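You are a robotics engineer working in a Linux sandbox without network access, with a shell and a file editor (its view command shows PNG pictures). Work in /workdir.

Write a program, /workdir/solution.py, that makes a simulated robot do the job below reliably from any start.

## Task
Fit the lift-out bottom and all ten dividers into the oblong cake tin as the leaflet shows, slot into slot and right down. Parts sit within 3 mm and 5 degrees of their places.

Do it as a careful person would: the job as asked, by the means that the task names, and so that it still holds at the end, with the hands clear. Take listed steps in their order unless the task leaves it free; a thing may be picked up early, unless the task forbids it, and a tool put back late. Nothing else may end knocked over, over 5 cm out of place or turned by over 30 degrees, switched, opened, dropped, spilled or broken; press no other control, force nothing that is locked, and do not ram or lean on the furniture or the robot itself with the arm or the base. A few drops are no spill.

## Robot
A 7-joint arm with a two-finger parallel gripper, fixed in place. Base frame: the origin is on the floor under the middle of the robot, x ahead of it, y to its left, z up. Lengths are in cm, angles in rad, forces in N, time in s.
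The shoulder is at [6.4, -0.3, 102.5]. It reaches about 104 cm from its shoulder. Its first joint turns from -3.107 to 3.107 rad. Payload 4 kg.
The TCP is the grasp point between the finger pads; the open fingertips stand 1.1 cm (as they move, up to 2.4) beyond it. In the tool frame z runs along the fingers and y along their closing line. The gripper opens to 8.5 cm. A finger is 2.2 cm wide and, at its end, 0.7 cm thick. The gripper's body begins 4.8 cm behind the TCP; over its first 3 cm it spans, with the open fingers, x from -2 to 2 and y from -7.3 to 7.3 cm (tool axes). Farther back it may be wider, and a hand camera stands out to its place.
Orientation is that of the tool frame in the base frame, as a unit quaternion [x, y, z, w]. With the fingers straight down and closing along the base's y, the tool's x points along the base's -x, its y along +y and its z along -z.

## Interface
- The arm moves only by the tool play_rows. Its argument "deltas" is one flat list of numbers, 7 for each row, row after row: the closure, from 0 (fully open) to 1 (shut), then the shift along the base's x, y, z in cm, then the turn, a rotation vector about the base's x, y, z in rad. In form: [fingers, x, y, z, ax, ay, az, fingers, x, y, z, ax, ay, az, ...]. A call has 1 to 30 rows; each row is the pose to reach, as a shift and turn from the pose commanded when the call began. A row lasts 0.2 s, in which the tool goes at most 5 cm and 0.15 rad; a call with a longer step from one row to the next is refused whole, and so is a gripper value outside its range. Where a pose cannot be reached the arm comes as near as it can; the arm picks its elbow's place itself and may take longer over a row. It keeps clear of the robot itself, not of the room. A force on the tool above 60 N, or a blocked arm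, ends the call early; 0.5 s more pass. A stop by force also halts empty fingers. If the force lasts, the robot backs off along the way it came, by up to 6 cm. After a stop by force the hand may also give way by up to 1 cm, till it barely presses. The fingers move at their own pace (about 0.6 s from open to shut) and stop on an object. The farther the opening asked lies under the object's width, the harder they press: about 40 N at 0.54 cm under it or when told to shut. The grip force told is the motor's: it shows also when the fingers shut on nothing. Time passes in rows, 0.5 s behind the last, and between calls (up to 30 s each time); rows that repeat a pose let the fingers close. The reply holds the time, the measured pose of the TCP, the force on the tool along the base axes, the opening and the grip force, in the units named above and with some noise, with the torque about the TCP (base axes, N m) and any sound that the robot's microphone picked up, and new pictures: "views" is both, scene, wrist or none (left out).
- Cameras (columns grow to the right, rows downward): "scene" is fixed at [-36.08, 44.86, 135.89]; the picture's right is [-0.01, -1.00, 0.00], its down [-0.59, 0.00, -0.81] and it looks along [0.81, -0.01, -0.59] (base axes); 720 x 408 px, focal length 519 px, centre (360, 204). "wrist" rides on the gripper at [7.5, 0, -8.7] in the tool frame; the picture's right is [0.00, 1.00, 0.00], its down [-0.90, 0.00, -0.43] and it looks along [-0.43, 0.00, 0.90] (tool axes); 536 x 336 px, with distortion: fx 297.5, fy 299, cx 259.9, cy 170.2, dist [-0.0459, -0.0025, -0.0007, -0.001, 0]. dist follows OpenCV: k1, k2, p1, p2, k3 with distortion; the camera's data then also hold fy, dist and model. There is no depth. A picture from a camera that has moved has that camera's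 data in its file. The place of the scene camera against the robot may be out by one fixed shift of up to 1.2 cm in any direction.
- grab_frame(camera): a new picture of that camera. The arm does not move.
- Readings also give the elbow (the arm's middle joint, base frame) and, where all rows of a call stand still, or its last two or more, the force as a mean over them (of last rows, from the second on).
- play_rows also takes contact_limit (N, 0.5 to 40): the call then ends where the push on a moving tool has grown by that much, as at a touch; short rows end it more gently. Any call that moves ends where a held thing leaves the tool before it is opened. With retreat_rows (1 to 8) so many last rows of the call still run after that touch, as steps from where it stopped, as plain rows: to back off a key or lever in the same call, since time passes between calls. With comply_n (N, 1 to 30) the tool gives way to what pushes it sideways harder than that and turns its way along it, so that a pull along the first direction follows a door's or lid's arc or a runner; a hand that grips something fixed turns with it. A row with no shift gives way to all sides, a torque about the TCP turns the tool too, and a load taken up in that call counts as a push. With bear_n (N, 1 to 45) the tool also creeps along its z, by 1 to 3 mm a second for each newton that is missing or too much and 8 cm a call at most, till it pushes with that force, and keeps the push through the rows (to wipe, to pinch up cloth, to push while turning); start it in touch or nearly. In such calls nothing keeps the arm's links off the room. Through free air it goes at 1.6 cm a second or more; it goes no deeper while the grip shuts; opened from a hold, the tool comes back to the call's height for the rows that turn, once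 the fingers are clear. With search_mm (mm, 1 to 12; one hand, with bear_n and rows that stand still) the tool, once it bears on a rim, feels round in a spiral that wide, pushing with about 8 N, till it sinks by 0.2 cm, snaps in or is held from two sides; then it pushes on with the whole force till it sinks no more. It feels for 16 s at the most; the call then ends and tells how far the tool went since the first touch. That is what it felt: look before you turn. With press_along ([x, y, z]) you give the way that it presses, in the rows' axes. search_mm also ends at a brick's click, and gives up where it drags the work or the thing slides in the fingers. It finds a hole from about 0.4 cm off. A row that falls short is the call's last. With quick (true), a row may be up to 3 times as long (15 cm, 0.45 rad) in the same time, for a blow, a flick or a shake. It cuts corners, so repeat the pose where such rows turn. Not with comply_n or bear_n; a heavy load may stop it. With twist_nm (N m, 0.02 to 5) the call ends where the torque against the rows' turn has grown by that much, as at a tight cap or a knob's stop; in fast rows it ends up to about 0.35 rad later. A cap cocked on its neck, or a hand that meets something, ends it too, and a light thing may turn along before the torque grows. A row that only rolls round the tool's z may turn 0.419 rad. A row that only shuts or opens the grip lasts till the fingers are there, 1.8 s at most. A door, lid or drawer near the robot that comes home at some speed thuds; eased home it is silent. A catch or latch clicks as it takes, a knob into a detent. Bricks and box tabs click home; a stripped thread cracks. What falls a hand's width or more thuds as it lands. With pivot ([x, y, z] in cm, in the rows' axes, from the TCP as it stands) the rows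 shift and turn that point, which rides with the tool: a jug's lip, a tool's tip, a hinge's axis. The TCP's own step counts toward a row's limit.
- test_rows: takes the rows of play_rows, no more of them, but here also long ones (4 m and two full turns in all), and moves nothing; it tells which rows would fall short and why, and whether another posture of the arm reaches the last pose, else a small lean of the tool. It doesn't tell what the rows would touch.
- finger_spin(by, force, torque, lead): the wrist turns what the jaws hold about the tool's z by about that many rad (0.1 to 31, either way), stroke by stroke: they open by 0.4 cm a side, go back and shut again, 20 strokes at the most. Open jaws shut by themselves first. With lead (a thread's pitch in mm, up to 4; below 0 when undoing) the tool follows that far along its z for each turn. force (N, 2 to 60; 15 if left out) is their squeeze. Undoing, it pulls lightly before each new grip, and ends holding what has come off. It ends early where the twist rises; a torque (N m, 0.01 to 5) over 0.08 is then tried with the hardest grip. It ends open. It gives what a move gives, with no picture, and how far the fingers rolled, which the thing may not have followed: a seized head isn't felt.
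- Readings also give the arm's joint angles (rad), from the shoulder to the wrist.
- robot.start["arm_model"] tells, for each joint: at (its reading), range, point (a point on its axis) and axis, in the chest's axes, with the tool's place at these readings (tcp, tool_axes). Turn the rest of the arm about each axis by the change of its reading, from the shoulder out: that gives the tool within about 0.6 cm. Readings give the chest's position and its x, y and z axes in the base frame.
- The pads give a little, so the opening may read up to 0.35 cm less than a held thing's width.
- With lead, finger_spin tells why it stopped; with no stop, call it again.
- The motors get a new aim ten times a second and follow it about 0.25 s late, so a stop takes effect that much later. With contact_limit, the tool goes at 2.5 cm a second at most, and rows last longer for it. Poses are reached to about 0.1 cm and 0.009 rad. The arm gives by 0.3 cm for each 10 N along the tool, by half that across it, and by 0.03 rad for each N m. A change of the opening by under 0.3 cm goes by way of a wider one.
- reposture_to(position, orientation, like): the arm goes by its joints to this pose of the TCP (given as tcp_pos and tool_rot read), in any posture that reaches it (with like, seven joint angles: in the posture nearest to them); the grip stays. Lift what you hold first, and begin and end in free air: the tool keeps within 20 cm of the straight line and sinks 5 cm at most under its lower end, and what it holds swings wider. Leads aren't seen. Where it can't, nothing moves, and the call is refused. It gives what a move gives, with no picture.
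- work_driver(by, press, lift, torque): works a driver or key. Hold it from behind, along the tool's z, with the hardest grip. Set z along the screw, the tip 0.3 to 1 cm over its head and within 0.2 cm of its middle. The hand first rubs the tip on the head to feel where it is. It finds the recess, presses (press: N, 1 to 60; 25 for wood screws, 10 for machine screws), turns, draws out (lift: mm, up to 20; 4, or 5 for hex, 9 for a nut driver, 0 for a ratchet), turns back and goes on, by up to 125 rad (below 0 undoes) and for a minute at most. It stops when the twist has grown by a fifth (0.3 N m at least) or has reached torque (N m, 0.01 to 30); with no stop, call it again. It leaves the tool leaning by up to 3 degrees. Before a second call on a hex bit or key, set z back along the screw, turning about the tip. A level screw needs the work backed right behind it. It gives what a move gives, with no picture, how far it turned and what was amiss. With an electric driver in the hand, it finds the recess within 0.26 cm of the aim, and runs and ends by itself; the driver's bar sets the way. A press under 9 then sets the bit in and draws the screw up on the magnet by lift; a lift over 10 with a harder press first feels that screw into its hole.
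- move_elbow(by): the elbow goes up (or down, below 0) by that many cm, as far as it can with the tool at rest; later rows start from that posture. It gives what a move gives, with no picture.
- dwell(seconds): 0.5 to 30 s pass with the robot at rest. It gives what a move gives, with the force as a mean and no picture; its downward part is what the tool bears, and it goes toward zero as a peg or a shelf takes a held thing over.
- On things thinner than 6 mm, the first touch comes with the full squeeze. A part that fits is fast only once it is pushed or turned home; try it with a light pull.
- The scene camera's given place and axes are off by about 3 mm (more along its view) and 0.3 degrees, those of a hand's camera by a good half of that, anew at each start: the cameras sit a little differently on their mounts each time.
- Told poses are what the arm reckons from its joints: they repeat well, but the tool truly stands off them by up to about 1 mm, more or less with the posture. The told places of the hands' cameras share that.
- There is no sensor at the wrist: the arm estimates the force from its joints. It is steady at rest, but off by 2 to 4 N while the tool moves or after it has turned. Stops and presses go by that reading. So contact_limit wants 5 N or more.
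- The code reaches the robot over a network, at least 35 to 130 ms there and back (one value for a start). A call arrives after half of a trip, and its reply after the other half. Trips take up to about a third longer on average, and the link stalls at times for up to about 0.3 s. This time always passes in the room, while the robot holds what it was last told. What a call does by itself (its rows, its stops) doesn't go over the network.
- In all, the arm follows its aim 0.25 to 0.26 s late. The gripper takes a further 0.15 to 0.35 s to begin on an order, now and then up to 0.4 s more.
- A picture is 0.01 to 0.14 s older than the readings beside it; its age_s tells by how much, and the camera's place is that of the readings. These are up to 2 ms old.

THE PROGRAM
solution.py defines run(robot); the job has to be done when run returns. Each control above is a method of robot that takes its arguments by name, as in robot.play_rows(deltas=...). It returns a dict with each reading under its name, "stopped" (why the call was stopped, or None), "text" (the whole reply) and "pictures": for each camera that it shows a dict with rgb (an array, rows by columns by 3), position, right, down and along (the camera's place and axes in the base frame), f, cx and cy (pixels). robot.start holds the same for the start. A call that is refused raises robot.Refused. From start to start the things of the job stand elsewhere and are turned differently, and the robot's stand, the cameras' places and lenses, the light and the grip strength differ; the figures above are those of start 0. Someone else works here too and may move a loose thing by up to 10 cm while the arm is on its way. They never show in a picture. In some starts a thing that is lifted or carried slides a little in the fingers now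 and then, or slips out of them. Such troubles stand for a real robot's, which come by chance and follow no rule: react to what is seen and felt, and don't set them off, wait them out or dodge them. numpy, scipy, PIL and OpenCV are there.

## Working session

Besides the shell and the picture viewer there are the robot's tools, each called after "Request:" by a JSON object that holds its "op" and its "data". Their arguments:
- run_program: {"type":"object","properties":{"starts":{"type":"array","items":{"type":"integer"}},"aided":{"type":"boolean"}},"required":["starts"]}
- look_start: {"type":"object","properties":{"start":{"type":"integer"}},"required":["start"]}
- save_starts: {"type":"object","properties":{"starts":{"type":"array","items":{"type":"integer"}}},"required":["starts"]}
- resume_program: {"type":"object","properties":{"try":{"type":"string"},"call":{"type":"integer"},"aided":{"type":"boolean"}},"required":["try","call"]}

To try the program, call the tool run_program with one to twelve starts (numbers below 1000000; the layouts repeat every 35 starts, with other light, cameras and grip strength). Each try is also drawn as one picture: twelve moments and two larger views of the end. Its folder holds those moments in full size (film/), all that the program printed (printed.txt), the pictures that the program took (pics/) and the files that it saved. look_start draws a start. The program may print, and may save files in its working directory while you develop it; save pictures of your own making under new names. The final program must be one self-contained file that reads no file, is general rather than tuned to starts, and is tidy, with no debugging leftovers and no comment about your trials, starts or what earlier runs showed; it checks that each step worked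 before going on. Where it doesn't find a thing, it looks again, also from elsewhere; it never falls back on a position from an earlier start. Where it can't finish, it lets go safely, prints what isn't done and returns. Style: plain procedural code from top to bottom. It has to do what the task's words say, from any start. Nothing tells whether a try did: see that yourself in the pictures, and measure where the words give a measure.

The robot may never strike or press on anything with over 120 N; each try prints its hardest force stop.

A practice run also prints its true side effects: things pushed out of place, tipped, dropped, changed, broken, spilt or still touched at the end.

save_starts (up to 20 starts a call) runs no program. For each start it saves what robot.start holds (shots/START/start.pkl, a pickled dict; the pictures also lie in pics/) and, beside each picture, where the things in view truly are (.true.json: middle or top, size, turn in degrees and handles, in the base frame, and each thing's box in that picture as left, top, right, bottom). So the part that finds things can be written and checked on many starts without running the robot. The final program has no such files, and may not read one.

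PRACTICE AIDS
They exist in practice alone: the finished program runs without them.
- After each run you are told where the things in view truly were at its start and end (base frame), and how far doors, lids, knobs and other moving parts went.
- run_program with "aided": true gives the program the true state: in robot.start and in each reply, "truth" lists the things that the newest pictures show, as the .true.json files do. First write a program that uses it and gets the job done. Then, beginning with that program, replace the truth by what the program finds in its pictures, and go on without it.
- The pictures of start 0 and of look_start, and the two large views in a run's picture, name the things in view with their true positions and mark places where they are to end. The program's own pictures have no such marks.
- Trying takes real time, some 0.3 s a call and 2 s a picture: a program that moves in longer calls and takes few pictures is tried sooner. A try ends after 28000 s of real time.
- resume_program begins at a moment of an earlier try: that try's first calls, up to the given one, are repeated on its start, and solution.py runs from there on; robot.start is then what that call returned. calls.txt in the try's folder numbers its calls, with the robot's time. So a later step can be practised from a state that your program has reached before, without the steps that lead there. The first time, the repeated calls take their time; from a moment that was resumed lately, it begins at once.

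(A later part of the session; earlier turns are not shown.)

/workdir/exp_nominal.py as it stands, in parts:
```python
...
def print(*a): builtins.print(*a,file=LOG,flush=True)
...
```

```bash
cd /workdir && wc -l core.py && cat core.py
```

```text
966 core.py
"""Fit the lift-out bottom and the ten dividers into the oblong cake tin.

Lengths are in cm, angles in rad, poses are 4 x 4 matrices with z up. The tin's
pose is the middle of its rim, with x towards the rack of short dividers and y
away from the robot. The bottom's pose lies between the tops of its end walls.
A sheet (a divider or an end wall) has its pose at the middle of its top edge,
with x towards the hand camera; a divider that lies flat has it at its middle,
with y towards its foot. A hold is the tool's pose in a part's axes.
"""
import contextlib
import itertools
from types import SimpleNamespace

import cv2
import numpy as np
from numpy.linalg import inv, norm
from scipy.optimize import least_squares
from scipy.spatial.transform import Rotation

QUARTER = np.pi / 2

# The robot.
SHOULDER = np.array([6.0, 0.0, 102.5])
UPPER_ARM, FOREARM, WRIST_TO_TCP = 42.1, 31.4, 30.95
WRIST_REACH = 73.2
FINGERTIP = 2.4                   # beyond the TCP, with the fingers shut
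OPEN, WIDE, AJAR, NARROW, SHUT = 0.0, 0.4, 0.6, 0.8, 1.0
TOUCH = 8.0                       # N
LOOKOUT = 110.0                   # the hand stays this high until it has seen the tin

# The kit.
THICKNESS = 0.2
DIVIDER_HEIGHT = 4.0
TIN_DEPTH = 4.1
WALL_HEIGHT = 5.8
WALL_X = 13.85
WALL_SLOTS = 3.9 * np.arange(1, -2, -1)
LONG_SLOTS = 3.5 * np.arange(-3, 4)
DIVIDER_UNDER_WALL = 1.6
BAR_HEIGHT = 1.4
TIN_ON_BOARD = (-3.0, 8.3, 4.4)
CLEARING = (-3.0, -10.0)          # the middle of the board's free part, in front of the tin

# The fitting.
CARRY = 7.5                       # a divider is carried this high over its seat
SEATED = 0.25                     # a part that stands higher is not right down
NUDGES = (0, 0, 0.15, -0.15, 0.3, -0.3)     # a divider's aim after so many misses


class Unfinished(Exception):
    """The job cannot go on."""


class Slipped(Exception):
    """The fingers are empty although they should hold a part."""


# ---------------------------------------------------------------- poses

def shift(x=0.0, y=0.0, z=0.0):
    pose = np.eye(4)
    pose[:3, 3] = x, y, z
    return pose


def turn(x=0.0, y=0.0, z=0.0):
    pose = np.eye(4)
    pose[:3, :3] = Rotation.from_rotvec([x, y, z]).as_matrix()
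    return pose


def place(pose, points):
    return points @ pose[:3, :3].T + pose[:3, 3]


def between(start, goal):
    """The shift and the rotation vector that lead from one pose to another."""
    rotation = Rotation.from_matrix(goal[:3, :3] @ start[:3, :3].T)
    return np.r_[goal[:3, 3] - start[:3, 3], rotation.as_rotvec()]


def advance(pose, step):
    moved = turn(*step[3:]) @ pose
    moved[:3, 3] = pose[:3, 3] + step[:3]
    return moved


def offset(pose, other):
    """Where the other pose lies, in the axes of the first."""
    return between(np.eye(4), inv(pose) @ other)


def raised(pose, height):
    return shift(z=height) @ pose


# ---------------------------------------------------------------- models

def edge_marks(start, end, count):
    """Marks (a point, the way to the dark side) on a level edge that is bright on its left."""
    start, end = np.array(start, float), np.array(end, float)
    dark = np.cross(end - start, [0, 0, 1]) / norm(end - start)
    return [(start + (end - start) * (k + 0.5) / count, dark) for k in range(count)]


def patch_marks(x0, x1, y0, y1, z, counts):
    """Marks on the four sides (-y, +x, +y, -x) of a bright rectangle."""
    corners = [(x0, y0, z), (x1, y0, z), (x1, y1, z), (x0, y1, z), (x0, y0, z)]
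    return [mark for k in range(4) for mark in edge_marks(corners[k], corners[k + 1], counts[k])]


def lands(half_length, slots):
    """The stretches of a top edge between the mouths of its slots."""
    mouths = [slot + side for slot in sorted(slots) for side in (-0.35, 0.35)]
    return np.reshape([-half_length, *mouths, half_length], (-1, 2))


def cut_marks(slots, start, end, count):
    """Marks on the sides of the dark slots of a divider that lies flat."""
    return np.array([mark for x in slots
                     for mark in patch_marks(x + 0.15, x - 0.15, start, end, 0, (0, count) * 2)])


RIM_MARKS = np.array(patch_marks(-14.5, 14.5, -8.35, 8.35, 0, (24, 14, 24, 14)))
WALL_MARKS = np.array([mark for a, b in lands(7.55, WALL_SLOTS)
                       for mark in patch_marks(WALL_X - 0.1, WALL_X + 0.1, a, b, 0, (1, 4, 1, 0))
                       + patch_marks(-WALL_X - 0.1, -WALL_X + 0.1, a, b, 0, (1, 0, 1, 4))])
PLATE_MARKS = np.array(patch_marks(-13, 13, -7.8, 7.8, 0.2 - WALL_HEIGHT, (16, 0, 16, 0)))
BOTTOM_MARKS = np.concatenate([WALL_MARKS, PLATE_MARKS])
PINCH_MARKS = np.array(edge_marks((13, 7.8, 0.2 - WALL_HEIGHT), (4, 7.8, 0.2 - WALL_HEIGHT), 12))
FREE_RIM_MARKS = RIM_MARKS[RIM_MARKS[:, 1, 1] > -0.5]      # not the side that the bottom lies by
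LEFT_RIM_MARKS = RIM_MARKS[RIM_MARKS[:, 1, 0] < -0.5]
LEFT_WALL_MARKS = WALL_MARKS[WALL_MARKS[:, 0, 0] < 0]
RIGHT_WALL_MARKS = WALL_MARKS[WALL_MARKS[:, 0, 0] > 0]
MOUTH_MARKS = np.array(patch_marks(7.35, 7.9, -0.1, 0.1, 0, (3, 0, 3, 0))
                       + patch_marks(7.35, 6.65, -0.05, 0.05, 0, (0, 2, 0, 4)))

# Racks, the rest and the bed are poses on the board, seats poses on the bottom. A divider
# is lowered through stages of (height over its seat, shift away from its low end, pitch).
# On the rest it is stood to be levelled. A fallen one is laid on the bed: across the rack's
# bars, with its foot just before a slot.
LONG = SimpleNamespace(
    name="long divider",
    marks=np.array([mark for a, b in lands(13.75, LONG_SLOTS)
                    for mark in patch_marks(a, b, -0.1, 0.1, 0, (3, 1, 3, 1))]),
    outline=np.array(patch_marks(-13.9, 13.9, -2, 2, 0, (8, 3, 8, 3))),
    cuts=cut_marks(LONG_SLOTS, -1.6, -0.1, 2),
    racks=[shift(x, 0, 4) @ turn(z=QUARTER) for x in (-21.4, -25.6, -29.8)],
    rest=shift(*CLEARING, 4) @ turn(z=2 * QUARTER),
    bed=shift(-27.0, -3.7, BAR_HEIGHT + THICKNESS) @ turn(z=QUARTER),
    seats=[shift(0, y, -DIVIDER_UNDER_WALL) @ turn(z=2 * QUARTER) for y in WALL_SLOTS],
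    stages=((CARRY - 1, 0.08, 0.045), (3.9, 0.08, 0.045), (1.35, 0.08, 0.045),
            (1.35, -0.05, 0.023), (1.15, -0.05, 0), (-0.15, 0, 0)))
SHORT = SimpleNamespace(
    name="short divider",
    marks=np.array(patch_marks(-7.72, 7.72, -0.1, 0.1, 0, (12, 3, 12, 3))),
    outline=np.array(patch_marks(-7.8, 7.8, -2, 2, 0, (8, 3, 8, 3))),
    cuts=cut_marks(WALL_SLOTS, 0.1, 1.6, 4),
    racks=[shift(23.5, y, 4) for y in 4.5 * np.arange(-3, 4)],
    rest=shift(*CLEARING, 4) @ turn(z=QUARTER),
    bed=shift(23.5, 1.7, BAR_HEIGHT + THICKNESS),
    seats=[shift(x, 0, -DIVIDER_UNDER_WALL) @ turn(z=QUARTER) for x in LONG_SLOTS],
    stages=((CARRY - 1, 0, 0), (-0.15, 0, 0)))


def board_patterns(yaw):
    """How green and how bright the board looks from above, on a grid of 2 cm."""
    grid = np.arange(-42, 43, 2.0)
    points = np.dstack(np.meshgrid(grid, grid)) @ turn(z=yaw)[:2, :2]

    def box(x, y, half_x, half_y):
        return np.all(abs(points - (x, y)) < (half_x, half_y), axis=2)

    used = box(0, 0, 35, 21)
    metal = box(-3, 8.3, 14.3, 8.2) | box(-3, -10, 14, 7.8)
    bars = (box(-25.6, 9, 5.5, 1) | box(-25.6, -9, 5.5, 1)
            | box(17.5, 0, 1, 15) | box(29.5, 0, 1, 15))
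    patterns = []
    for *shades, table in ((-0.3, 0.0, 1.0, -0.7), (-0.5, 1.0, -1.0, -0.3)):
        pattern = np.select([bars, metal, box(0, 0, 32, 18)], shades, table)
        pattern = (pattern - pattern[used].mean()) * used
        patterns.append(pattern / np.sum(pattern ** 2))
    return patterns


# ---------------------------------------------------------------- seeing

def camera_pose(picture):
    camera = shift(*picture["position"])
    camera[:3, :3] = np.transpose([picture["right"], picture["down"], picture["along"]])
    return camera


def sample(picture, image, points):
    """The image's values at points given in the camera's axes; NaN where it does not see them."""
    x, y = points[..., 0] / points[..., 2], points[..., 1] / points[..., 2]
    k1, k2, p1, p2, k3 = picture.get("dist", np.zeros(5))
    r2 = x * x + y * y
    scale = 1 + r2 * (k1 + r2 * (k2 + r2 * k3))
    col = picture["f"] * (x * scale + 2 * p1 * x * y + p2 * (r2 + 2 * x * x)) + picture["cx"] - 0.5
    row = (picture.get("fy", picture["f"]) * (y * scale + 2 * p2 * x * y + p1 * (r2 + 2 * y * y))
           + picture["cy"] - 0.5)
    outside = (points[..., 2] <= 0) | (r2 > 2)
    col[outside] = row[outside] = -9
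    return cv2.remap(image, col.astype(np.float32), row.astype(np.float32), cv2.INTER_LINEAR,
                     borderValue=np.nan)


def without_fingers(picture, image):
    """The image with NaN where the open fingers stand in a hand camera's picture."""
    finger = np.array([(100, 245), (100, 212), (135, 212), (280, 320), (280, 340), (120, 340)])
    for side in (-1, 1):
        cv2.fillPoly(image, [(finger * [side, 1] + [picture["cx"], 0]).astype(np.int32)], np.nan)
    return image


def colour_maps(camera, picture):
    """A picture's greenness and brightness, each from -1 to 1 about its median."""
    red, green, blue = cv2.split(cv2.GaussianBlur(picture["rgb"].astype(np.float32), (0, 0), 1.5))
    maps = [np.clip(image - np.median(image), -1, 1)
            for image in (12.5 * (green - red) / (red + green + blue + 30), 2 * np.log(blue + 10))]
    return [without_fingers(picture, image) for image in maps] if camera == "wrist" else maps


def match_board(pictures):
    """The board's rough pose from (camera, picture) pairs, and how well its colours match there."""
    maps = [(picture, colour_maps(camera, picture)) for camera, picture in pictures]
    x, y = np.meshgrid(*[np.arange(-120, 121, 2.0)] * 2)
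    patterns = {yaw: board_patterns(yaw) for yaw in np.radians(np.arange(-180, 180, 3))}
    best, board = -1.0, None
    for z in np.arange(58.0, 98.0, 3.0):
        points = np.dstack([x, y, np.full_like(x, z)])
        seen = np.array([[sample(picture, image, place(inv(camera_pose(picture)), points))
                          for image in images] for picture, images in maps])
        plans = np.nansum(seen, axis=0) / np.maximum(np.isfinite(seen).sum(axis=0), 1)
        for yaw in patterns:
            green, bright = [cv2.filter2D(plan, -1, pattern, borderType=cv2.BORDER_CONSTANT).clip(0)
                             for plan, pattern in zip(plans, patterns[yaw])]
            faces_robot = y * np.cos(yaw) - x * np.sin(yaw) > 0
            score = np.sqrt(green * bright) * faces_robot * (np.hypot(x, y) < 80)
            at = np.unravel_index(score.argmax(), score.shape)
            if score[at] > best:
                # The patterns are seen at about half the height of the things on the board.
                best, board = score[at], shift(x[at], y[at], z - 2) @ turn(z=yaw)
    return board, best


def hand_view(picture, tool):
    """A hand camera picture's blue channel, in which metal is bright, and the camera's place."""
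    blue = cv2.GaussianBlur(picture["rgb"][..., 2].astype(np.float32), (0, 0), 0.6)
    return SimpleNamespace(picture=picture, blue=without_fingers(picture, blue), tool=tool,
                           camera=inv(tool) @ camera_pose(picture))


def into_camera(view, mount):
    """Takes the base frame into the camera's axes; mount is the camera's error on the hand."""
    return inv(view.tool @ mount @ view.camera)


def search(view, mount, pose, marks, spans, step):
    """The pose within spans (x, y, z, yaw) at which most marks lie on an edge, and their share."""
    steps = step * np.array([1, 1, 2, 1 / np.abs(marks[:, 0]).max()])
    *axes, yaws = [size * np.arange(-int(span / size), int(span / size) + 1)
                   for span, size in zip(spans, steps)]
    slides = np.array(list(itertools.product(*axes)))
    seen = into_camera(view, mount) @ pose
    best, found = -2.0, pose
    for yaw in yaws:
        sides = [place(turn(z=yaw), marks[:, 0] + side * marks[:, 1]) for side in (-step, step)]
        light, dark = [sample(view.picture, view.blue, place(seen, slides[:, None] + points))
                       for points in sides]
        score = np.nan_to_num(np.clip(5 * (light - dark) / (light + dark + 20), -1, 1)).mean(axis=1)
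        if score.max() > best:
            best, found = score.max(), pose @ shift(*slides[score.argmax()]) @ turn(z=yaw)
    return found, best


def sight_edges(view, mount, pose, marks, reach):
    """For marks with an edge within reach: its distance and the plane through it and the camera."""
    seen = into_camera(view, mount) @ pose
    across = np.arange(-reach - 0.08, reach + 0.09, 0.02)
    crossings = marks[:, :1] + marks[:, 1:] * across[:, None]
    level = sample(view.picture, view.blue, place(seen, crossings))
    visible = np.isfinite(level).all(axis=1)
    marks, level = marks[visible], level[visible]
    fall = level[:, :-8] - level[:, 8:]
    near_peak = abs(np.arange(fall.shape[1]) - fall.argmax(axis=1)[:, None]) < 6
    weight = np.clip(fall - 0.7 * fall.max(axis=1, keepdims=True), 0, None) * near_peak + 1e-9
    distance = weight @ across[4:-4] / weight.sum(axis=1)
    planes = np.cross(place(seen, marks[:, 0] + marks[:, 1] * distance[:, None]),
                      np.cross(marks[:, 1], [0, 0, 1]) @ seen[:3, :3].T)
    planes /= norm(planes, axis=1, keepdims=True)
    clear = fall.max(axis=1) > 0.1 * (level.mean(axis=1) + 10)
    return SimpleNamespace(points=marks[clear, 0], planes=planes[clear], distance=distance[clear],
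                           visible=visible.sum())


def refine(views, mount, pose, marks, reach, play, mount_play=(0,) * 6):
    """Fit a pose, and the mount if given play, to the edges; also the share of marks that agree."""
    play = np.r_[play, mount_play]
    free = play > 0

    def unpack(values):
        change = np.zeros(12)
        change[free] = values * play[free]
        return (pose @ advance(np.eye(4), change[:6]), mount @ advance(np.eye(4), change[6:]))

    def misses(values, sights):
        part, camera = unpack(values)
        gaps = [np.sum(place(into_camera(view, camera) @ part, sight.points) * sight.planes, axis=1)
                for view, sight in zip(views, sights)]
        return np.concatenate([0.3 * values, np.concatenate(gaps) / 0.04])

    values = np.zeros(free.sum())
    for near in np.linspace(reach, 0.2, 4):
        part, camera = unpack(values)
        sights = [sight_edges(view, camera, part, marks, near) for view in views]
        values = least_squares(misses, values, args=(sights,), loss="cauchy").x
    agree = sum(np.sum(abs(sight.distance) < 0.1) for sight in sights)
    visible = max(sum(sight.visible for sight in sights), len(marks) / 2)
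    return *unpack(values), agree / visible


# How freely a fit may shift a pose along, and turn it about, its x, y and z.
UNTURNED = (1, 1, 0, 0, 0, 0)
LEVEL = (1, 1, 0, 0, 0, 0.05)
ANY_HEIGHT = (1, 1, 1, 0, 0, 0.05)
ANY_POSE = (1, 1, 1, 0.02, 0.02, 0.05)


def locate(job, view, guess, marks, spans, step, play):
    """A thing's pose near the guess, or None if the view does not show it there."""
< truncated lines 335-619 >
... bottom is not None:
            return bottom
    return None


def end_wall(bottom):
    return bottom @ shift(WALL_X) @ turn(z=QUARTER)


def draw_clear(job, bottom, clearing):
    """Draw the bottom by the top of its wall away from the rack and the tin."""
    if take(job, end_wall(bottom), pinch(0, 1.4, 0)):
        feel(job, end_wall(clearing) @ job.hold, SHUT)
        let_go(job)


def lies_as_seen(job, bottom):
    """True if the pinched bottom has not been moved along its wall since it was measured."""
    view = hand_view(job.robot.grab_frame(camera="wrist")["pictures"]["wrist"], job.tool)
    return search(view, job.mount, bottom, PINCH_MARKS, (0, 0.3, 0, 0), 0.1)[1] > 0.5


def entry_pose(job, height, back, far, near, roll, pitch):
    """The tool's pose with the bottom over the tin.

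    The foot of the held wall is at height over the rim and drawn back along the tin;
    the bottom's far and near end lie aside by so much.
    """
    foot = job.tin @ shift(WALL_X + back, near, height)
    slant = turn(z=(near - far) / (2 * WALL_X)) @ turn(y=-pitch) @ turn(x=roll)
    return foot @ slant @ shift(z=WALL_HEIGHT) @ turn(z=QUARTER) @ job.hold


def lower_bottom(job):
    """Put the bottom in corner by corner, each against the tin before the next; True if it went."""
    start = entry_pose(job, 5.0, 0.6, 0.5, 0.3, 0.085, 0.07)
    travel(job, start, SHUT, stride=1.2)
    trim(job, start, SHUT)
    for stage in ((2.2, 0.6, 0.5, 0.3, 0.085, 0.07),        # a far corner dips in
                  (2.1, 0.6, -0.3, 0.3, 0.085, 0.07),       # and goes to the side wall,
                  (1.2, 0.6, -0.3, 0.3, 0.06, 0.07),        # the far end follows
                  (1.1, -0.3, -0.2, 0.3, 0.06, 0.06),       # and goes to the end wall,
                  (0.0, -0.3, -0.2, 0.3, 0.06, 0.03),       # a near corner dips in
                  (0.0, -0.3, -0.2, -0.3, 0.06, 0.03),      # and goes to the side wall,
                  (-0.7, -0.2, -0.15, -0.2, 0.0, 0.03),     # the last corner follows.
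                  (-1.3, 0.0, 0.0, 0.0, 0.0, 0.03)):
        if feel(job, entry_pose(job, *stage), SHUT, stride=0.3) > 0.7:
            travel(job, entry_pose(job, 8.0, 0.3, 0, 0, 0, 0), SHUT, stride=0.7)
            return False
    return True


def carry_bottom(job, bottom):
    """Take the bottom by its end wall and set it into the tin, or back if it does not go in."""
    wall = end_wall(bottom)
    if not take(job, wall, pinch(0, 4.2, 0.06)):
        return
    if lies_as_seen(job, bottom):
        travel(job, raised(wall, 9) @ job.hold, SHUT, stride=1.0)
        if not lower_bottom(job):
            put_back(job, wall)
            return
    let_go(job)


def fit_bottom(job):
    clearing = job.board @ shift(*CLEARING, WALL_HEIGHT)
    for _ in range(7):
        bottom = find_bottom(job, clearing)
        if bottom is None:
            raise Unfinished("the bottom was not found")
        x, y, *_, yaw = offset(clearing, bottom)
        try:
            if x + 8 * abs(yaw) > 2.5 or y + 14 * abs(yaw) > 1.0:
                draw_clear(job, bottom, clearing)
                continue
            carry_bottom(job, bottom)
        except Slipped:
            travel(job, raised(job.aim, 5), NARROW)
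        if bottom_in_tin(job):
            return
    raise Unfinished("the bottom did not go into the tin")


# ---------------------------------------------------------------- a fallen divider

def find_fallen(job, kind):
    """The pose of a divider that lies on its rack or the board, taken at the height of the bars."""
    for spot in kind.racks[::2] + [kind.rest]:
        guess = job.board @ spot @ shift(z=-3.1)
        view = look_at(job, guess @ shift(5), 22)
        rough, score = search(view, job.mount, guess, kind.outline, (6, 7, 0.8, 0.8), 0.4)
        if score < 0.6:
            continue
        view = look_at(job, rough @ shift(5), 18)
        fits = [search(view, job.mount, rough @ turn(z=yaw), np.r_[kind.outline, kind.cuts],
                       (1.6, 0.6, 0.8, 0.05), 0.12) for yaw in (0, np.pi)]
        flat, score = max(fits, key=lambda fit: fit[1])
        if score > 0.5:
            return raised(flat, offset(flat, job.board @ kind.bed)[2])
    raise Unfinished(f"no {kind.name} was found on the board")


def lay_on_bed(job, flat, bed):
    """Take a flat divider by its edges and lay it on the bed.

    One that lies along the bed is taken on the side clear of the tin. One that lies
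    across it, on the bare board, is taken with the corners of slanted fingers.
    """
    yaw = offset(bed, flat)[5]
    slant = 0.3 * abs(np.sin(yaw))
    hold = min((turn(z=side) @ pinch(0, 1.6 - 1.1 * slant, slant) for side in (0, np.pi)),
               key=lambda hold: max(abs(twist(flat @ hold)), abs(twist(bed @ hold))))
    hold = shift(-2.7 * np.cos(yaw)) @ hold
    travel(job, on_sheet(raised(flat, 6), hold), WIDE)
    feel(job, on_sheet(raised(flat, -3), hold), WIDE)
    if grip(job, job.aim, hold, DIVIDER_HEIGHT):
        travel(job, on_sheet(raised(flat, 9), hold), SHUT, stride=1.0)
        travel(job, on_sheet(raised(bed, 7), hold), SHUT, stride=1.5)
        feel(job, on_sheet(bed, hold), SHUT)
        let_go(job)


def scoop(job, bed):
    """Slip a slanted finger under the divider on the bed, tip it up on its foot and pinch it."""
    def tool(ahead, height):
        return bed @ shift(0, ahead, height) @ turn(x=0.94) @ pinch(0, 0, 0)

    upright, clear = job.aim, tool(-1.25, 14)
    if not approach(job, clear):
        return False
    travel(job, tool(-1.25, 3), AJAR, stride=2.0)
    stages = ((-1.25, 0.69), (0.2, 0.69), (1.05, 1.65))
    if all(feel(job, tool(*stage), AJAR, stride=0.3) < 0.4 for stage in stages):
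        if grip(job, job.aim, pinch(0, 1.3, 0), THICKNESS):
            with contextlib.suppress(Slipped):
                travel(job, clear, SHUT, stride=1.0)
    if job.hold is None:
        travel(job, clear, AJAR, stride=1.0)
    if not approach(job, upright):
        raise Unfinished("the hand could not be turned upright again")
    return job.hold is not None


def take_fallen(job, kind):
    """Get a divider that has fallen flat into the fingers, by its top edge."""
    bed = job.board @ kind.bed
    for _ in range(6):
        flat = find_fallen(job, kind)
        x, y, *_, yaw = offset(bed, flat)
        if max(abs(x) / 2, abs(y), 8 * abs(yaw)) > 0.5:
            lay_on_bed(job, flat, bed)
        elif scoop(job, bed):
            return
    raise Unfinished(f"a fallen {kind.name} could not be picked up")


# ---------------------------------------------------------------- the dividers

def find_divider(job, kind, number):
    """A standing divider's pose and its place, sought from the numbered rack slot on; or Nones.

    It may stand in its slot or, if it clearly looks so, beside it on the rack's bars.
    """
    for spot in kind.racks[number:] + kind.racks[:number] + [kind.rest]:
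        home = job.board @ spot
        for aside in (2.0, -2.0):
            view = look_at(job, home @ shift(y=aside), 14)
            fits = []
            for sheet, doubt in ((home, 0), (raised(home, BAR_HEIGHT), 0.04)):
                for spans in ((0, 1.2, 0, 0.03), (3.0, 0.2, 0, 0.01)):
                    sheet, score = search(view, job.mount, sheet, kind.marks, spans, 0.1)
                fits.append((sheet, score - doubt))
            sheet, score = max(fits, key=lambda fit: fit[1])
            sheet, _, agree = refine([view], job.mount, sheet, kind.marks, 0.25, LEVEL)
            if score > 0.6 and agree > 0.6:
                return sheet, home
    return None, None


def choose_hold(kind, sheet, seat):
    """A long divider is held at its middle, a short one beside it, where the fingers fit a cell."""
    if kind is LONG:
        return pinch(0, 2.0, 0)
    for tilt in np.arange(0.1, 0.53, 0.01):
        depth = 2.0 - 1.35 * tilt
        hold = pinch(1.95 + (depth + 1.1 * np.sin(tilt)) * np.tan(tilt) / 2, depth, tilt)
        if max(stretch(raised(sheet, 2) @ hold), stretch(raised(seat, 7) @ hold)) < WRIST_REACH:
            break
    return hold


def ready_divider(job, kind, number):
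    """A standing divider's pose and its place. If none stands, a fallen one is stood up first."""
    for _ in range(4):
        sheet, home = find_divider(job, kind, number)
        if sheet is not None:
            return sheet, home
        print(f"No {kind.name} stands in the rack; a fallen one is sought.")
        number = 1
        with contextlib.suppress(Slipped):
            take_fallen(job, kind)
            put_back(job, job.board @ kind.racks[number])
    raise Unfinished(f"a {kind.name} could not be stood in its rack")


def sight_long(job, slots):
    """Look past a held long divider at the end wall; its error in the hold, the tin, the bottom."""
    travel(job, on_sheet(job.bottom @ slots @ shift(8.3, 0, CARRY), job.hold, 1.0), SHUT, rests=3,
           views="wrist")
    view = hand_view(job.reading["pictures"]["wrist"], job.tool)
    held = job.tool @ inv(job.hold)
    sheet = locate(job, view, held, MOUTH_MARKS, (0.6, 0.25, 0, 0), 0.05, UNTURNED)
    if sheet is None or norm(offset(held, sheet)[:2]) > 0.33:
        sheet = held
    tin = locate(job, view, job.tin, LEFT_RIM_MARKS, (0.35, 0, 0, 0), 0.06, UNTURNED)
    if tin is not None:
        middle = job.bottom @ shift(offset(job.bottom, tin)[0])
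        bottom = locate(job, view, middle, LEFT_WALL_MARKS, (0.3, 0.4, 0, 0), 0.06, UNTURNED)
        if bottom is not None:
            return inv(held) @ sheet, tin, bottom
    return np.eye(4), job.tin, job.bottom


def lower_divider(job, kind, seat, low):
    """Lower a held divider, the end at low (1 or -1) first; returns the height left."""
    corner = shift(low * WALL_X, 0, -2)

    def tool(height, back, pitch):
        slanted = corner @ turn(y=low * pitch) @ inv(corner)
        return on_sheet(seat @ shift(-low * back, 0, height) @ slanted, job.hold, 1.0)

    start = tool(*kind.stages[0])
    travel(job, start, SHUT)
    trim(job, start, SHUT)
    for stage in kind.stages[1:]:
        left = feel(job, tool(*stage), SHUT, stride=0.3)
        if left > 0.95:
            break
    return stage[0] + left


def level_divider(job, kind, seat):
    """Lift a held divider out and stand it on the bare board, which levels it in the fingers."""
    spot = job.board @ kind.rest
    travel(job, on_sheet(raised(seat, CARRY + 1), job.hold, 1.0), SHUT, stride=1.0)
    travel(job, raised(spot, CARRY + 1.5) @ job.hold, SHUT)
    travel(job, raised(spot, 3.5) @ job.hold, SHUT, stride=2.0)
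    move(job, raised(spot, -1.5) @ job.hold, SHUT, stride=0.3, contact_limit=12)
    job.hold = raised(job.hold, job.tool[2, 3] - (spot @ job.hold)[2, 3])
    travel(job, raised(spot, CARRY + 1.5) @ job.hold, SHUT, stride=1.5)


def insert_divider(job, kind, slots):
    """Work a held divider down into its slots; False if it does not go in.

    The height at which it is stopped tells whether it missed lengthwise or sideways.
    """
    misses = [0, 0]
    while max(misses) < len(NUDGES):
        error, tin, bottom = np.eye(4), job.tin, job.bottom
        if kind is LONG:
            error, tin, bottom = sight_long(job, slots)
        room = offset(bottom @ slots, tin)[0]
        seat = bottom @ slots @ shift(room / 2 if kind is SHORT else 0)
        seat = seat @ shift(NUDGES[misses[0]], NUDGES[misses[1]]) @ inv(error)
        left = lower_divider(job, kind, seat, np.sign(room))
        if left < 0.8:
            return True
        print(f"A {kind.name} stopped {left:.1f} cm over its seat and is lifted out again.")
        sideways = (left > 2.8) == (kind is LONG)
        misses[int(sideways)] += 1
        level_divider(job, kind, seat)
    return False


def carry_divider(job, kind, sheet, home, slots):
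    """Take a divider to its slots, or home if it does not go in; True if it was left at them."""
    if not take(job, sheet, choose_hold(kind, sheet, job.bottom @ slots)):
        return False
    try:
        travel(job, on_sheet(raised(sheet, 2), job.hold), SHUT, stride=1.0)
        travel(job, on_sheet(raised(sheet, 8), job.hold), SHUT, stride=1.5)
        if not insert_divider(job, kind, slots):
            put_back(job, home)
            return False
        let_go(job)
        return True
    except Slipped:
        move(job, raised(job.aim, 3), NARROW)
        return norm(offset(job.bottom @ slots, job.tool)[:2]) < 5


def height_in_seat(job, seat):
    """Press a divider home with the fingertips; returns how far above its seat its top edge is."""
    spot = job.bottom @ turn(z=QUARTER)
    spot[:3, 3] = (seat @ shift(1.75, 0.22))[:3, 3]
    return press_on(job, spot, 4.5, 1.0)


def fit_divider(job, kind, number):
    """Bring a divider from the rack into the numbered seat, and make sure that it is right down."""
    slots = kind.seats[number]
    sheet = None
    for _ in range(7):
        if sheet is None:
            sheet, home = ready_divider(job, kind, number)
        arrived = carry_divider(job, kind, sheet, home, slots)
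        sheet = None
        if arrived:
            height = height_in_seat(job, job.bottom @ slots)
            # A fallen divider behind the left wall hides its edge; one wall tells heights roughly.
            if not (bottom_in_tin(job) or bottom_in_tin(job, RIGHT_WALL_MARKS, 1.1)):
                raise Unfinished("the bottom is no longer seen in the tin")
            if height > SEATED:
                print(f"A {kind.name} stands {height:.1f} cm too high and is taken again.")
                sheet = raised(job.bottom @ slots, height)
            elif height > -0.45:
                return
    raise Unfinished(f"a {kind.name} did not go down into its slots")


# ---------------------------------------------------------------- the job

def give_up(job, reason, parts):
    """Say what is not done, and lower a held part until it stands on something."""
    left = ", ".join(f"{parts.count(name)} x {name}" for name in dict.fromkeys(parts))
    print(f"Not finished: {reason}. Still to be fitted: {left}.")
    if job.hold is not None:
        with contextlib.suppress(Unfinished, Slipped, job.robot.Refused):
            feel(job, raised(job.aim, -14), SHUT, stride=0.5)
            let_go(job)


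def run(robot):
    job = SimpleNamespace(robot=robot, mount=np.eye(4), hold=None)
    note_reading(job, robot.start)
    job.aim = job.tool
    parts = ["bottom"] + [kind.name for kind in (LONG, SHORT) for _ in kind.seats]
    try:
        survey_tin(job)
        fit_bottom(job)
        parts.remove("bottom")
        for kind in (LONG, SHORT):
            for number in range(len(kind.seats)):
                fit_divider(job, kind, number)
                parts.remove(kind.name)
        print("The bottom and all ten dividers are in the tin.")
    except (Unfinished, robot.Refused) as reason:
        give_up(job, reason, parts)
```

```bash
cd /workdir && sed -n 330,625p core.py
```

```text
def locate(job, view, guess, marks, spans, step, play):
    """A thing's pose near the guess, or None if the view does not show it there."""
    pose, score = search(view, job.mount, guess, marks, spans, step)
    pose, _, agree = refine([view], job.mount, pose, marks, 0.15 + step, play)
    return pose if score > 0.45 and agree > 0.6 else None


# ---------------------------------------------------------------- moving

def spread(opening):
    """The closure that opens the fingers so wide."""
    return 1 - opening / 8.5


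def note_reading(job, reading):
    job.reading = reading
    job.tool = shift(*reading["tcp_pos"])
    job.tool[:3, :3] = Rotation.from_quat(reading["tool_rot"]).as_matrix()


def move(job, goal, fingers, stride=4.0, rests=1, **options):
    """One straight move. The arm's aim is tracked from the readings."""
    step = between(job.aim, goal)
    count = int(max(norm(step[:3]) / stride, norm(step[3:]) / 0.14)) + 1
    count = min(count, 30 - rests)
    rows = np.outer(np.minimum(np.arange(1, count + rests + 1) / count, 1), step)
    rows = np.c_[np.full(len(rows), fingers), rows]
    note_reading(job, job.robot.play_rows(deltas=rows.ravel().tolist(), **options))
    if job.reading["stopped"]:
        job.aim = job.tool
    elif "contact_limit" in options:
        job.aim = goal
    else:
        job.aim = advance(goal, 0.6 * between(goal, job.tool))
    if job.hold is not None and fingers == SHUT and job.reading["opening"] < 0.08:
        print("A part has slipped out of the fingers.")
        job.hold = None
        raise Slipped


def travel(job, goal, fingers, **options):
    """A move through free air, checked for having arrived. A wide turn goes by the outward side."""
    swing = twist(goal) - twist(job.aim)
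    if abs(swing) > 2.5:
        move(job, advance(job.aim, np.r_[0, 0, 0, 0, 0, swing / 2]), fingers)
    for _ in range(2):
        move(job, goal, fingers, **options)
        if norm(between(job.tool, goal)[:3]) < 1.0:
            return
    raise Unfinished(f"the arm did not get where it should ({job.reading['stopped']})")


def trim(job, goal, fingers):
    """Take out what friction in the joints leaves of an error."""
    for _ in range(3):
        error = offset(goal, job.tool)
        if norm(error[:2]) < 0.06 and abs(error[5]) < 0.0045:
            return
        move(job, goal, fingers)


def feel(job, goal, fingers, stride=0.4):
    """Go slowly, until something is touched; returns how far above the goal the tool ended."""
    move(job, goal, fingers, stride=stride, contact_limit=TOUCH)
    return job.tool[2, 3] - goal[2, 3]


def wrist(tool):
    """Where the wrist is from the shoulder."""
    return tool[:3, 3] - WRIST_TO_TCP * tool[:3, 2] - SHOULDER


def stretch(tool):
    return norm(wrist(tool))


def twist(tool):
    """How far the hand camera is turned away from the arm's outward direction."""
    x, y, _ = tool[:3, 3] - SHOULDER
    return (np.arctan2(tool[1, 0], tool[0, 0]) - np.arctan2(y, x) + np.pi) % (2 * np.pi) - np.pi


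def elbow_up(tool):
    """The joint angles that reach a pose with the elbow straight up."""
    x, y, z = wrist(tool)
    swing = np.arctan2(y, x)
    cosine = (stretch(tool) ** 2 - UPPER_ARM ** 2 - FOREARM ** 2) / (2 * UPPER_ARM * FOREARM)
    bend = np.arccos(min(cosine, 1))
    lean = np.arctan2(np.hypot(x, y), z) - np.angle(UPPER_ARM + FOREARM * np.exp(1j * bend))
    hand = inv(turn(z=swing) @ turn(y=lean + bend)) @ tool @ turn(z=np.pi)
    roll = np.arctan(hand[1, 2] / hand[0, 2])
    hand = turn(z=-roll) @ hand
    pitch, spin = np.arctan2(hand[0, 2], hand[2, 2]), np.arctan2(hand[1, 0], hand[1, 1])
    return np.array([swing, lean, 0.0, bend, -roll, pitch, -spin])


def reposture(job, joints, halvings):
    """Go to joint angles with the elbow up, in shorter stretches if the way swings too wide."""
    swing, lean, _, bend, roll, pitch, spin = joints
    elbow = shift(*SHOULDER) @ turn(z=swing) @ turn(y=lean) @ shift(z=UPPER_ARM)
    hand = elbow @ turn(y=bend) @ shift(z=FOREARM) @ turn(z=-roll) @ turn(y=pitch)
    tool = hand @ turn(z=np.pi - spin) @ shift(z=WRIST_TO_TCP)
    try:
        note_reading(job, job.robot.reposture_to(
            position=tool[:3, 3].tolist(), like=joints.tolist(),
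            orientation=Rotation.from_matrix(tool[:3, :3]).as_quat().tolist()))
    except job.robot.Refused:
        stages = ((elbow_up(job.aim) + joints) / 2, joints)
        return halvings > 0 and all(reposture(job, stage, halvings - 1) for stage in stages)
    job.aim = job.tool
    return True


def approach(job, goal):
    """Go to a pose by the joints, with the elbow up and clear of the room; False if refused."""
    return reposture(job, elbow_up(goal), halvings=2)


def lean_into_reach(pivot, hold, axis, spare=0.0):
    """The tool's pose pivot @ hold, leaned about the axis through the pivot as little as needed."""
    for angle in np.arange(0, 0.6, 0.002):
        tool = min((advance(pivot, np.r_[0, 0, 0, axis * side]) @ hold for side in (angle, -angle)),
                   key=stretch)
        if stretch(tool) < WRIST_REACH - spare:
            return tool
    raise Unfinished("a part is out of reach")


def point_at(spot, standoff, spare):
    """The tool pointing down at a spot, with the camera on the side of the spot's x axis."""
    axis = np.cross(spot[:3, 3] - SHOULDER, [0, 0, 1])
    return lean_into_reach(spot, shift(z=standoff) @ turn(x=np.pi), axis / norm(axis), spare)


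def look_at(job, spot, standoff):
    travel(job, point_at(spot, standoff, 1.5), OPEN, rests=3, views="wrist")
    return hand_view(job.reading["pictures"]["wrist"], job.tool)


def press_on(job, spot, above, below):
    """Press the shut fingertips down at a spot; returns how far above it they met something."""
    start = point_at(raised(spot, above), FINGERTIP, 0.4)
    travel(job, start, SHUT, rests=3)
    height = feel(job, raised(start, -above - below), SHUT, stride=0.35) - below
    lowest_corner = 1.1 * abs(start[2, 0]) + 0.35 * abs(start[2, 1])
    travel(job, raised(start, 2), SHUT, stride=2.0)
    return height - lowest_corner


def pinch(along, depth, tilt):
    """The tool's pose on a sheet, with the fingertips' middle at a depth under its top edge."""
    return shift(along, 0, -depth) @ turn(x=np.pi) @ turn(y=tilt) @ shift(z=-FINGERTIP)


def on_sheet(sheet, hold, pivot_depth=3.3):
    """The tool's pose that holds a sheet there, rolled with it a little if the reach is short."""
    return lean_into_reach(sheet @ shift(z=-pivot_depth), shift(z=pivot_depth) @ hold, sheet[:3, 0])


def grip(job, goal, hold, width):
    """Shut the fingers on something about so wide and note the hold, or withdraw without it."""
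    ajar = spread(job.reading["opening"])
    move(job, goal, SHUT, rests=5)
    if 0.4 * width < job.reading["opening"] < width + 0.2:
        job.hold = hold
        return True
    move(job, goal, ajar, rests=4)
    travel(job, raised(goal, 6), ajar, stride=1.0)
    return False


def take(job, sheet, hold):
    """Pinch a standing sheet, with the hold as it comes out; False if nothing was caught."""
    goal = on_sheet(sheet, hold)
    above = on_sheet(raised(sheet, 6), hold)
    travel(job, above, NARROW)
    if feel(job, goal, NARROW, stride=0.5) > 0.3:
        travel(job, above, NARROW, stride=1.0)
        return False
    trim(job, goal, NARROW)
    error = offset(goal, job.tool)
    return grip(job, goal, hold @ shift(error[0], 0, error[2]) @ turn(y=error[4]), THICKNESS)


def let_go(job):
    """Loosen the fingers and draw them up off the sheet."""
    depth = FINGERTIP - job.hold[2, 3]
    loose = spread(job.reading["opening"] + 1.0)
    move(job, job.aim, loose, rests=4)
    job.hold = None
    travel(job, raised(job.aim, depth + 1.5), loose, stride=1.5)


def put_back(job, sheet):
    """Stand the held part where it was taken from, feeling round for a rack's slot if need be."""
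    above = on_sheet(raised(sheet, 4), job.hold)
    travel(job, on_sheet(raised(sheet, 9), job.hold), SHUT, stride=1.2)
    travel(job, above, SHUT, stride=1.2)
    trim(job, above, SHUT)
    if feel(job, on_sheet(sheet, job.hold), SHUT) > 0.9:
        move(job, job.aim, SHUT, bear_n=TOUCH, search_mm=5, press_along=[0, 0, -1])
        job.aim = job.tool
    let_go(job)


# ---------------------------------------------------------------- the tin

def look_out(job, board, swing):
    """New pictures, with the hand high up and near the robot, looking out beside the board."""
    x, y, _ = board[:3, 3] - SHOULDER
    lookout = (shift(*SHOULDER[:2], LOOKOUT) @ turn(z=np.arctan2(y, x) + swing) @ shift(45)
               @ turn(x=np.pi) @ turn(y=0.6))
    approach(job, lookout)
    travel(job, lookout, OPEN, rests=3, views="both")
    return job.reading["pictures"].items()


def sight_tin(job, tin):
    """The tin's pose near a guess, or None. The hand goes lower only once it has seen the rim."""
    spot = tin @ shift(y=6) @ turn(z=QUARTER)
    standoff = max(32, LOOKOUT - spot[2, 3])
    approach(job, point_at(spot, standoff, 1.5))
    view = look_at(job, spot, standoff)
    tin, score = search(view, job.mount, tin, FREE_RIM_MARKS, (6, 6, 7.5, 0.09), 0.4)
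    if score < 0.85:
        return None
    view = look_at(job, tin @ shift(y=2) @ turn(z=QUARTER), standoff - 10)
    return locate(job, view, tin, FREE_RIM_MARKS, (1.5, 1.5, 2, 0.04), 0.25, ANY_HEIGHT)


def find_tin(job):
    """Find the board by its colours, then the tin on it by its rim."""
    pictures = list(job.robot.start["pictures"].items())
    for swing in (0.0, -0.4, 0.4, 0.0):
        board, score = match_board(pictures)
        if score > 0.27:
            tin = sight_tin(job, board @ shift(*TIN_ON_BOARD))
            if tin is not None:
                return tin
        pictures += look_out(job, board, swing)
    raise Unfinished("the tin was not found")


def survey_tin(job):
    """Feel the tin's floor and view its rim from three sides: its pose and the camera's error."""
    for _ in range(3):
        tin = find_tin(job)
        error = press_on(job, tin @ shift(z=-TIN_DEPTH) @ turn(z=QUARTER), 7.0, 2.0)
        if abs(error) > 1.5:
            continue
        tin = raised(tin, error)
        views = [look_at(job, tin @ turn(z=side * QUARTER), 19) for side in (0, 1, 2)]
        mount = np.eye(4)
        for _ in range(2):
            tin, mount, agree = refine(views, mount, tin, RIM_MARKS, 0.4, LEVEL,
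                                       (0.1, 0.1, 0.2, 0.001, 0.001, 0))
        if agree > 0.6:
            job.tin, job.mount = tin, mount
            job.board = tin @ inv(shift(*TIN_ON_BOARD))
            return
    raise Unfinished("the tin could not be measured")


def bottom_in_tin(job, marks=WALL_MARKS, doubt=0.5):
    """Measure the bottom anew; True if it is seen at its height on the tin's floor."""
    for standoff in (15, 19):
        view = look_at(job, job.tin @ shift(y=0.8) @ turn(z=QUARTER), standoff)
        seat = raised(job.tin, WALL_HEIGHT - TIN_DEPTH)
        bottom = locate(job, view, seat, marks, (0.5, 0.5, 0, 0.02), 0.1, LEVEL)
        if bottom is not None:
            free, *_ = refine([view], job.mount, bottom, marks, 0.4, ANY_POSE)
            if abs(offset(seat, free)[2]) < doubt:
                job.bottom = bottom
                return True
    return False


# ---------------------------------------------------------------- the bottom

def find_bottom(job, clearing):
    """The bottom's pose on the board, from far and then from close by; None if it is not seen."""
    for ahead, standoff in ((8, 30), (0, 30), (4, 36)):
        view = look_at(job, clearing @ shift(y=ahead) @ turn(z=QUARTER), standoff)
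        bottom, _ = search(view, job.mount, clearing, BOTTOM_MARKS, (12, 11, 0, 0.6), 0.4)
        view = look_at(job, bottom @ turn(z=QUARTER), 14)
        bottom = locate(job, view, bottom, BOTTOM_MARKS, (1, 1, 0, 0.05), 0.12, LEVEL)
        if bottom is not None:
            return bottom
    return None


def end_wall(bottom):
    return bottom @ shift(WALL_X) @ turn(z=QUARTER)
```

```bash
cd /workdir && cp solution.py dev/solution_e14.py && cp core.py solution.py && awk 'length>100' solution.py | wc -l && python3 -m pyflakes solution.py; python3 - <<'E'
import re,ast
s=open('/workdir/solution.py').read()
t=ast.parse(s)
names=[n.name for n in t.body if isinstance(n,(ast.FunctionDef,ast.ClassDef))]
for n in t.body:
    if isinstance(n,ast.Assign):
        for tg in n.targets:
            names+= [x.id for x in ast.walk(tg) if isinstance(x,ast.Name)]
for n in names:
    c=len(re.findall(r'\b'+n+r'\b',s))
    if c<2: print('unused',n)
E
```

```text
0
unused run
python3.13: No module named pyflakes
```

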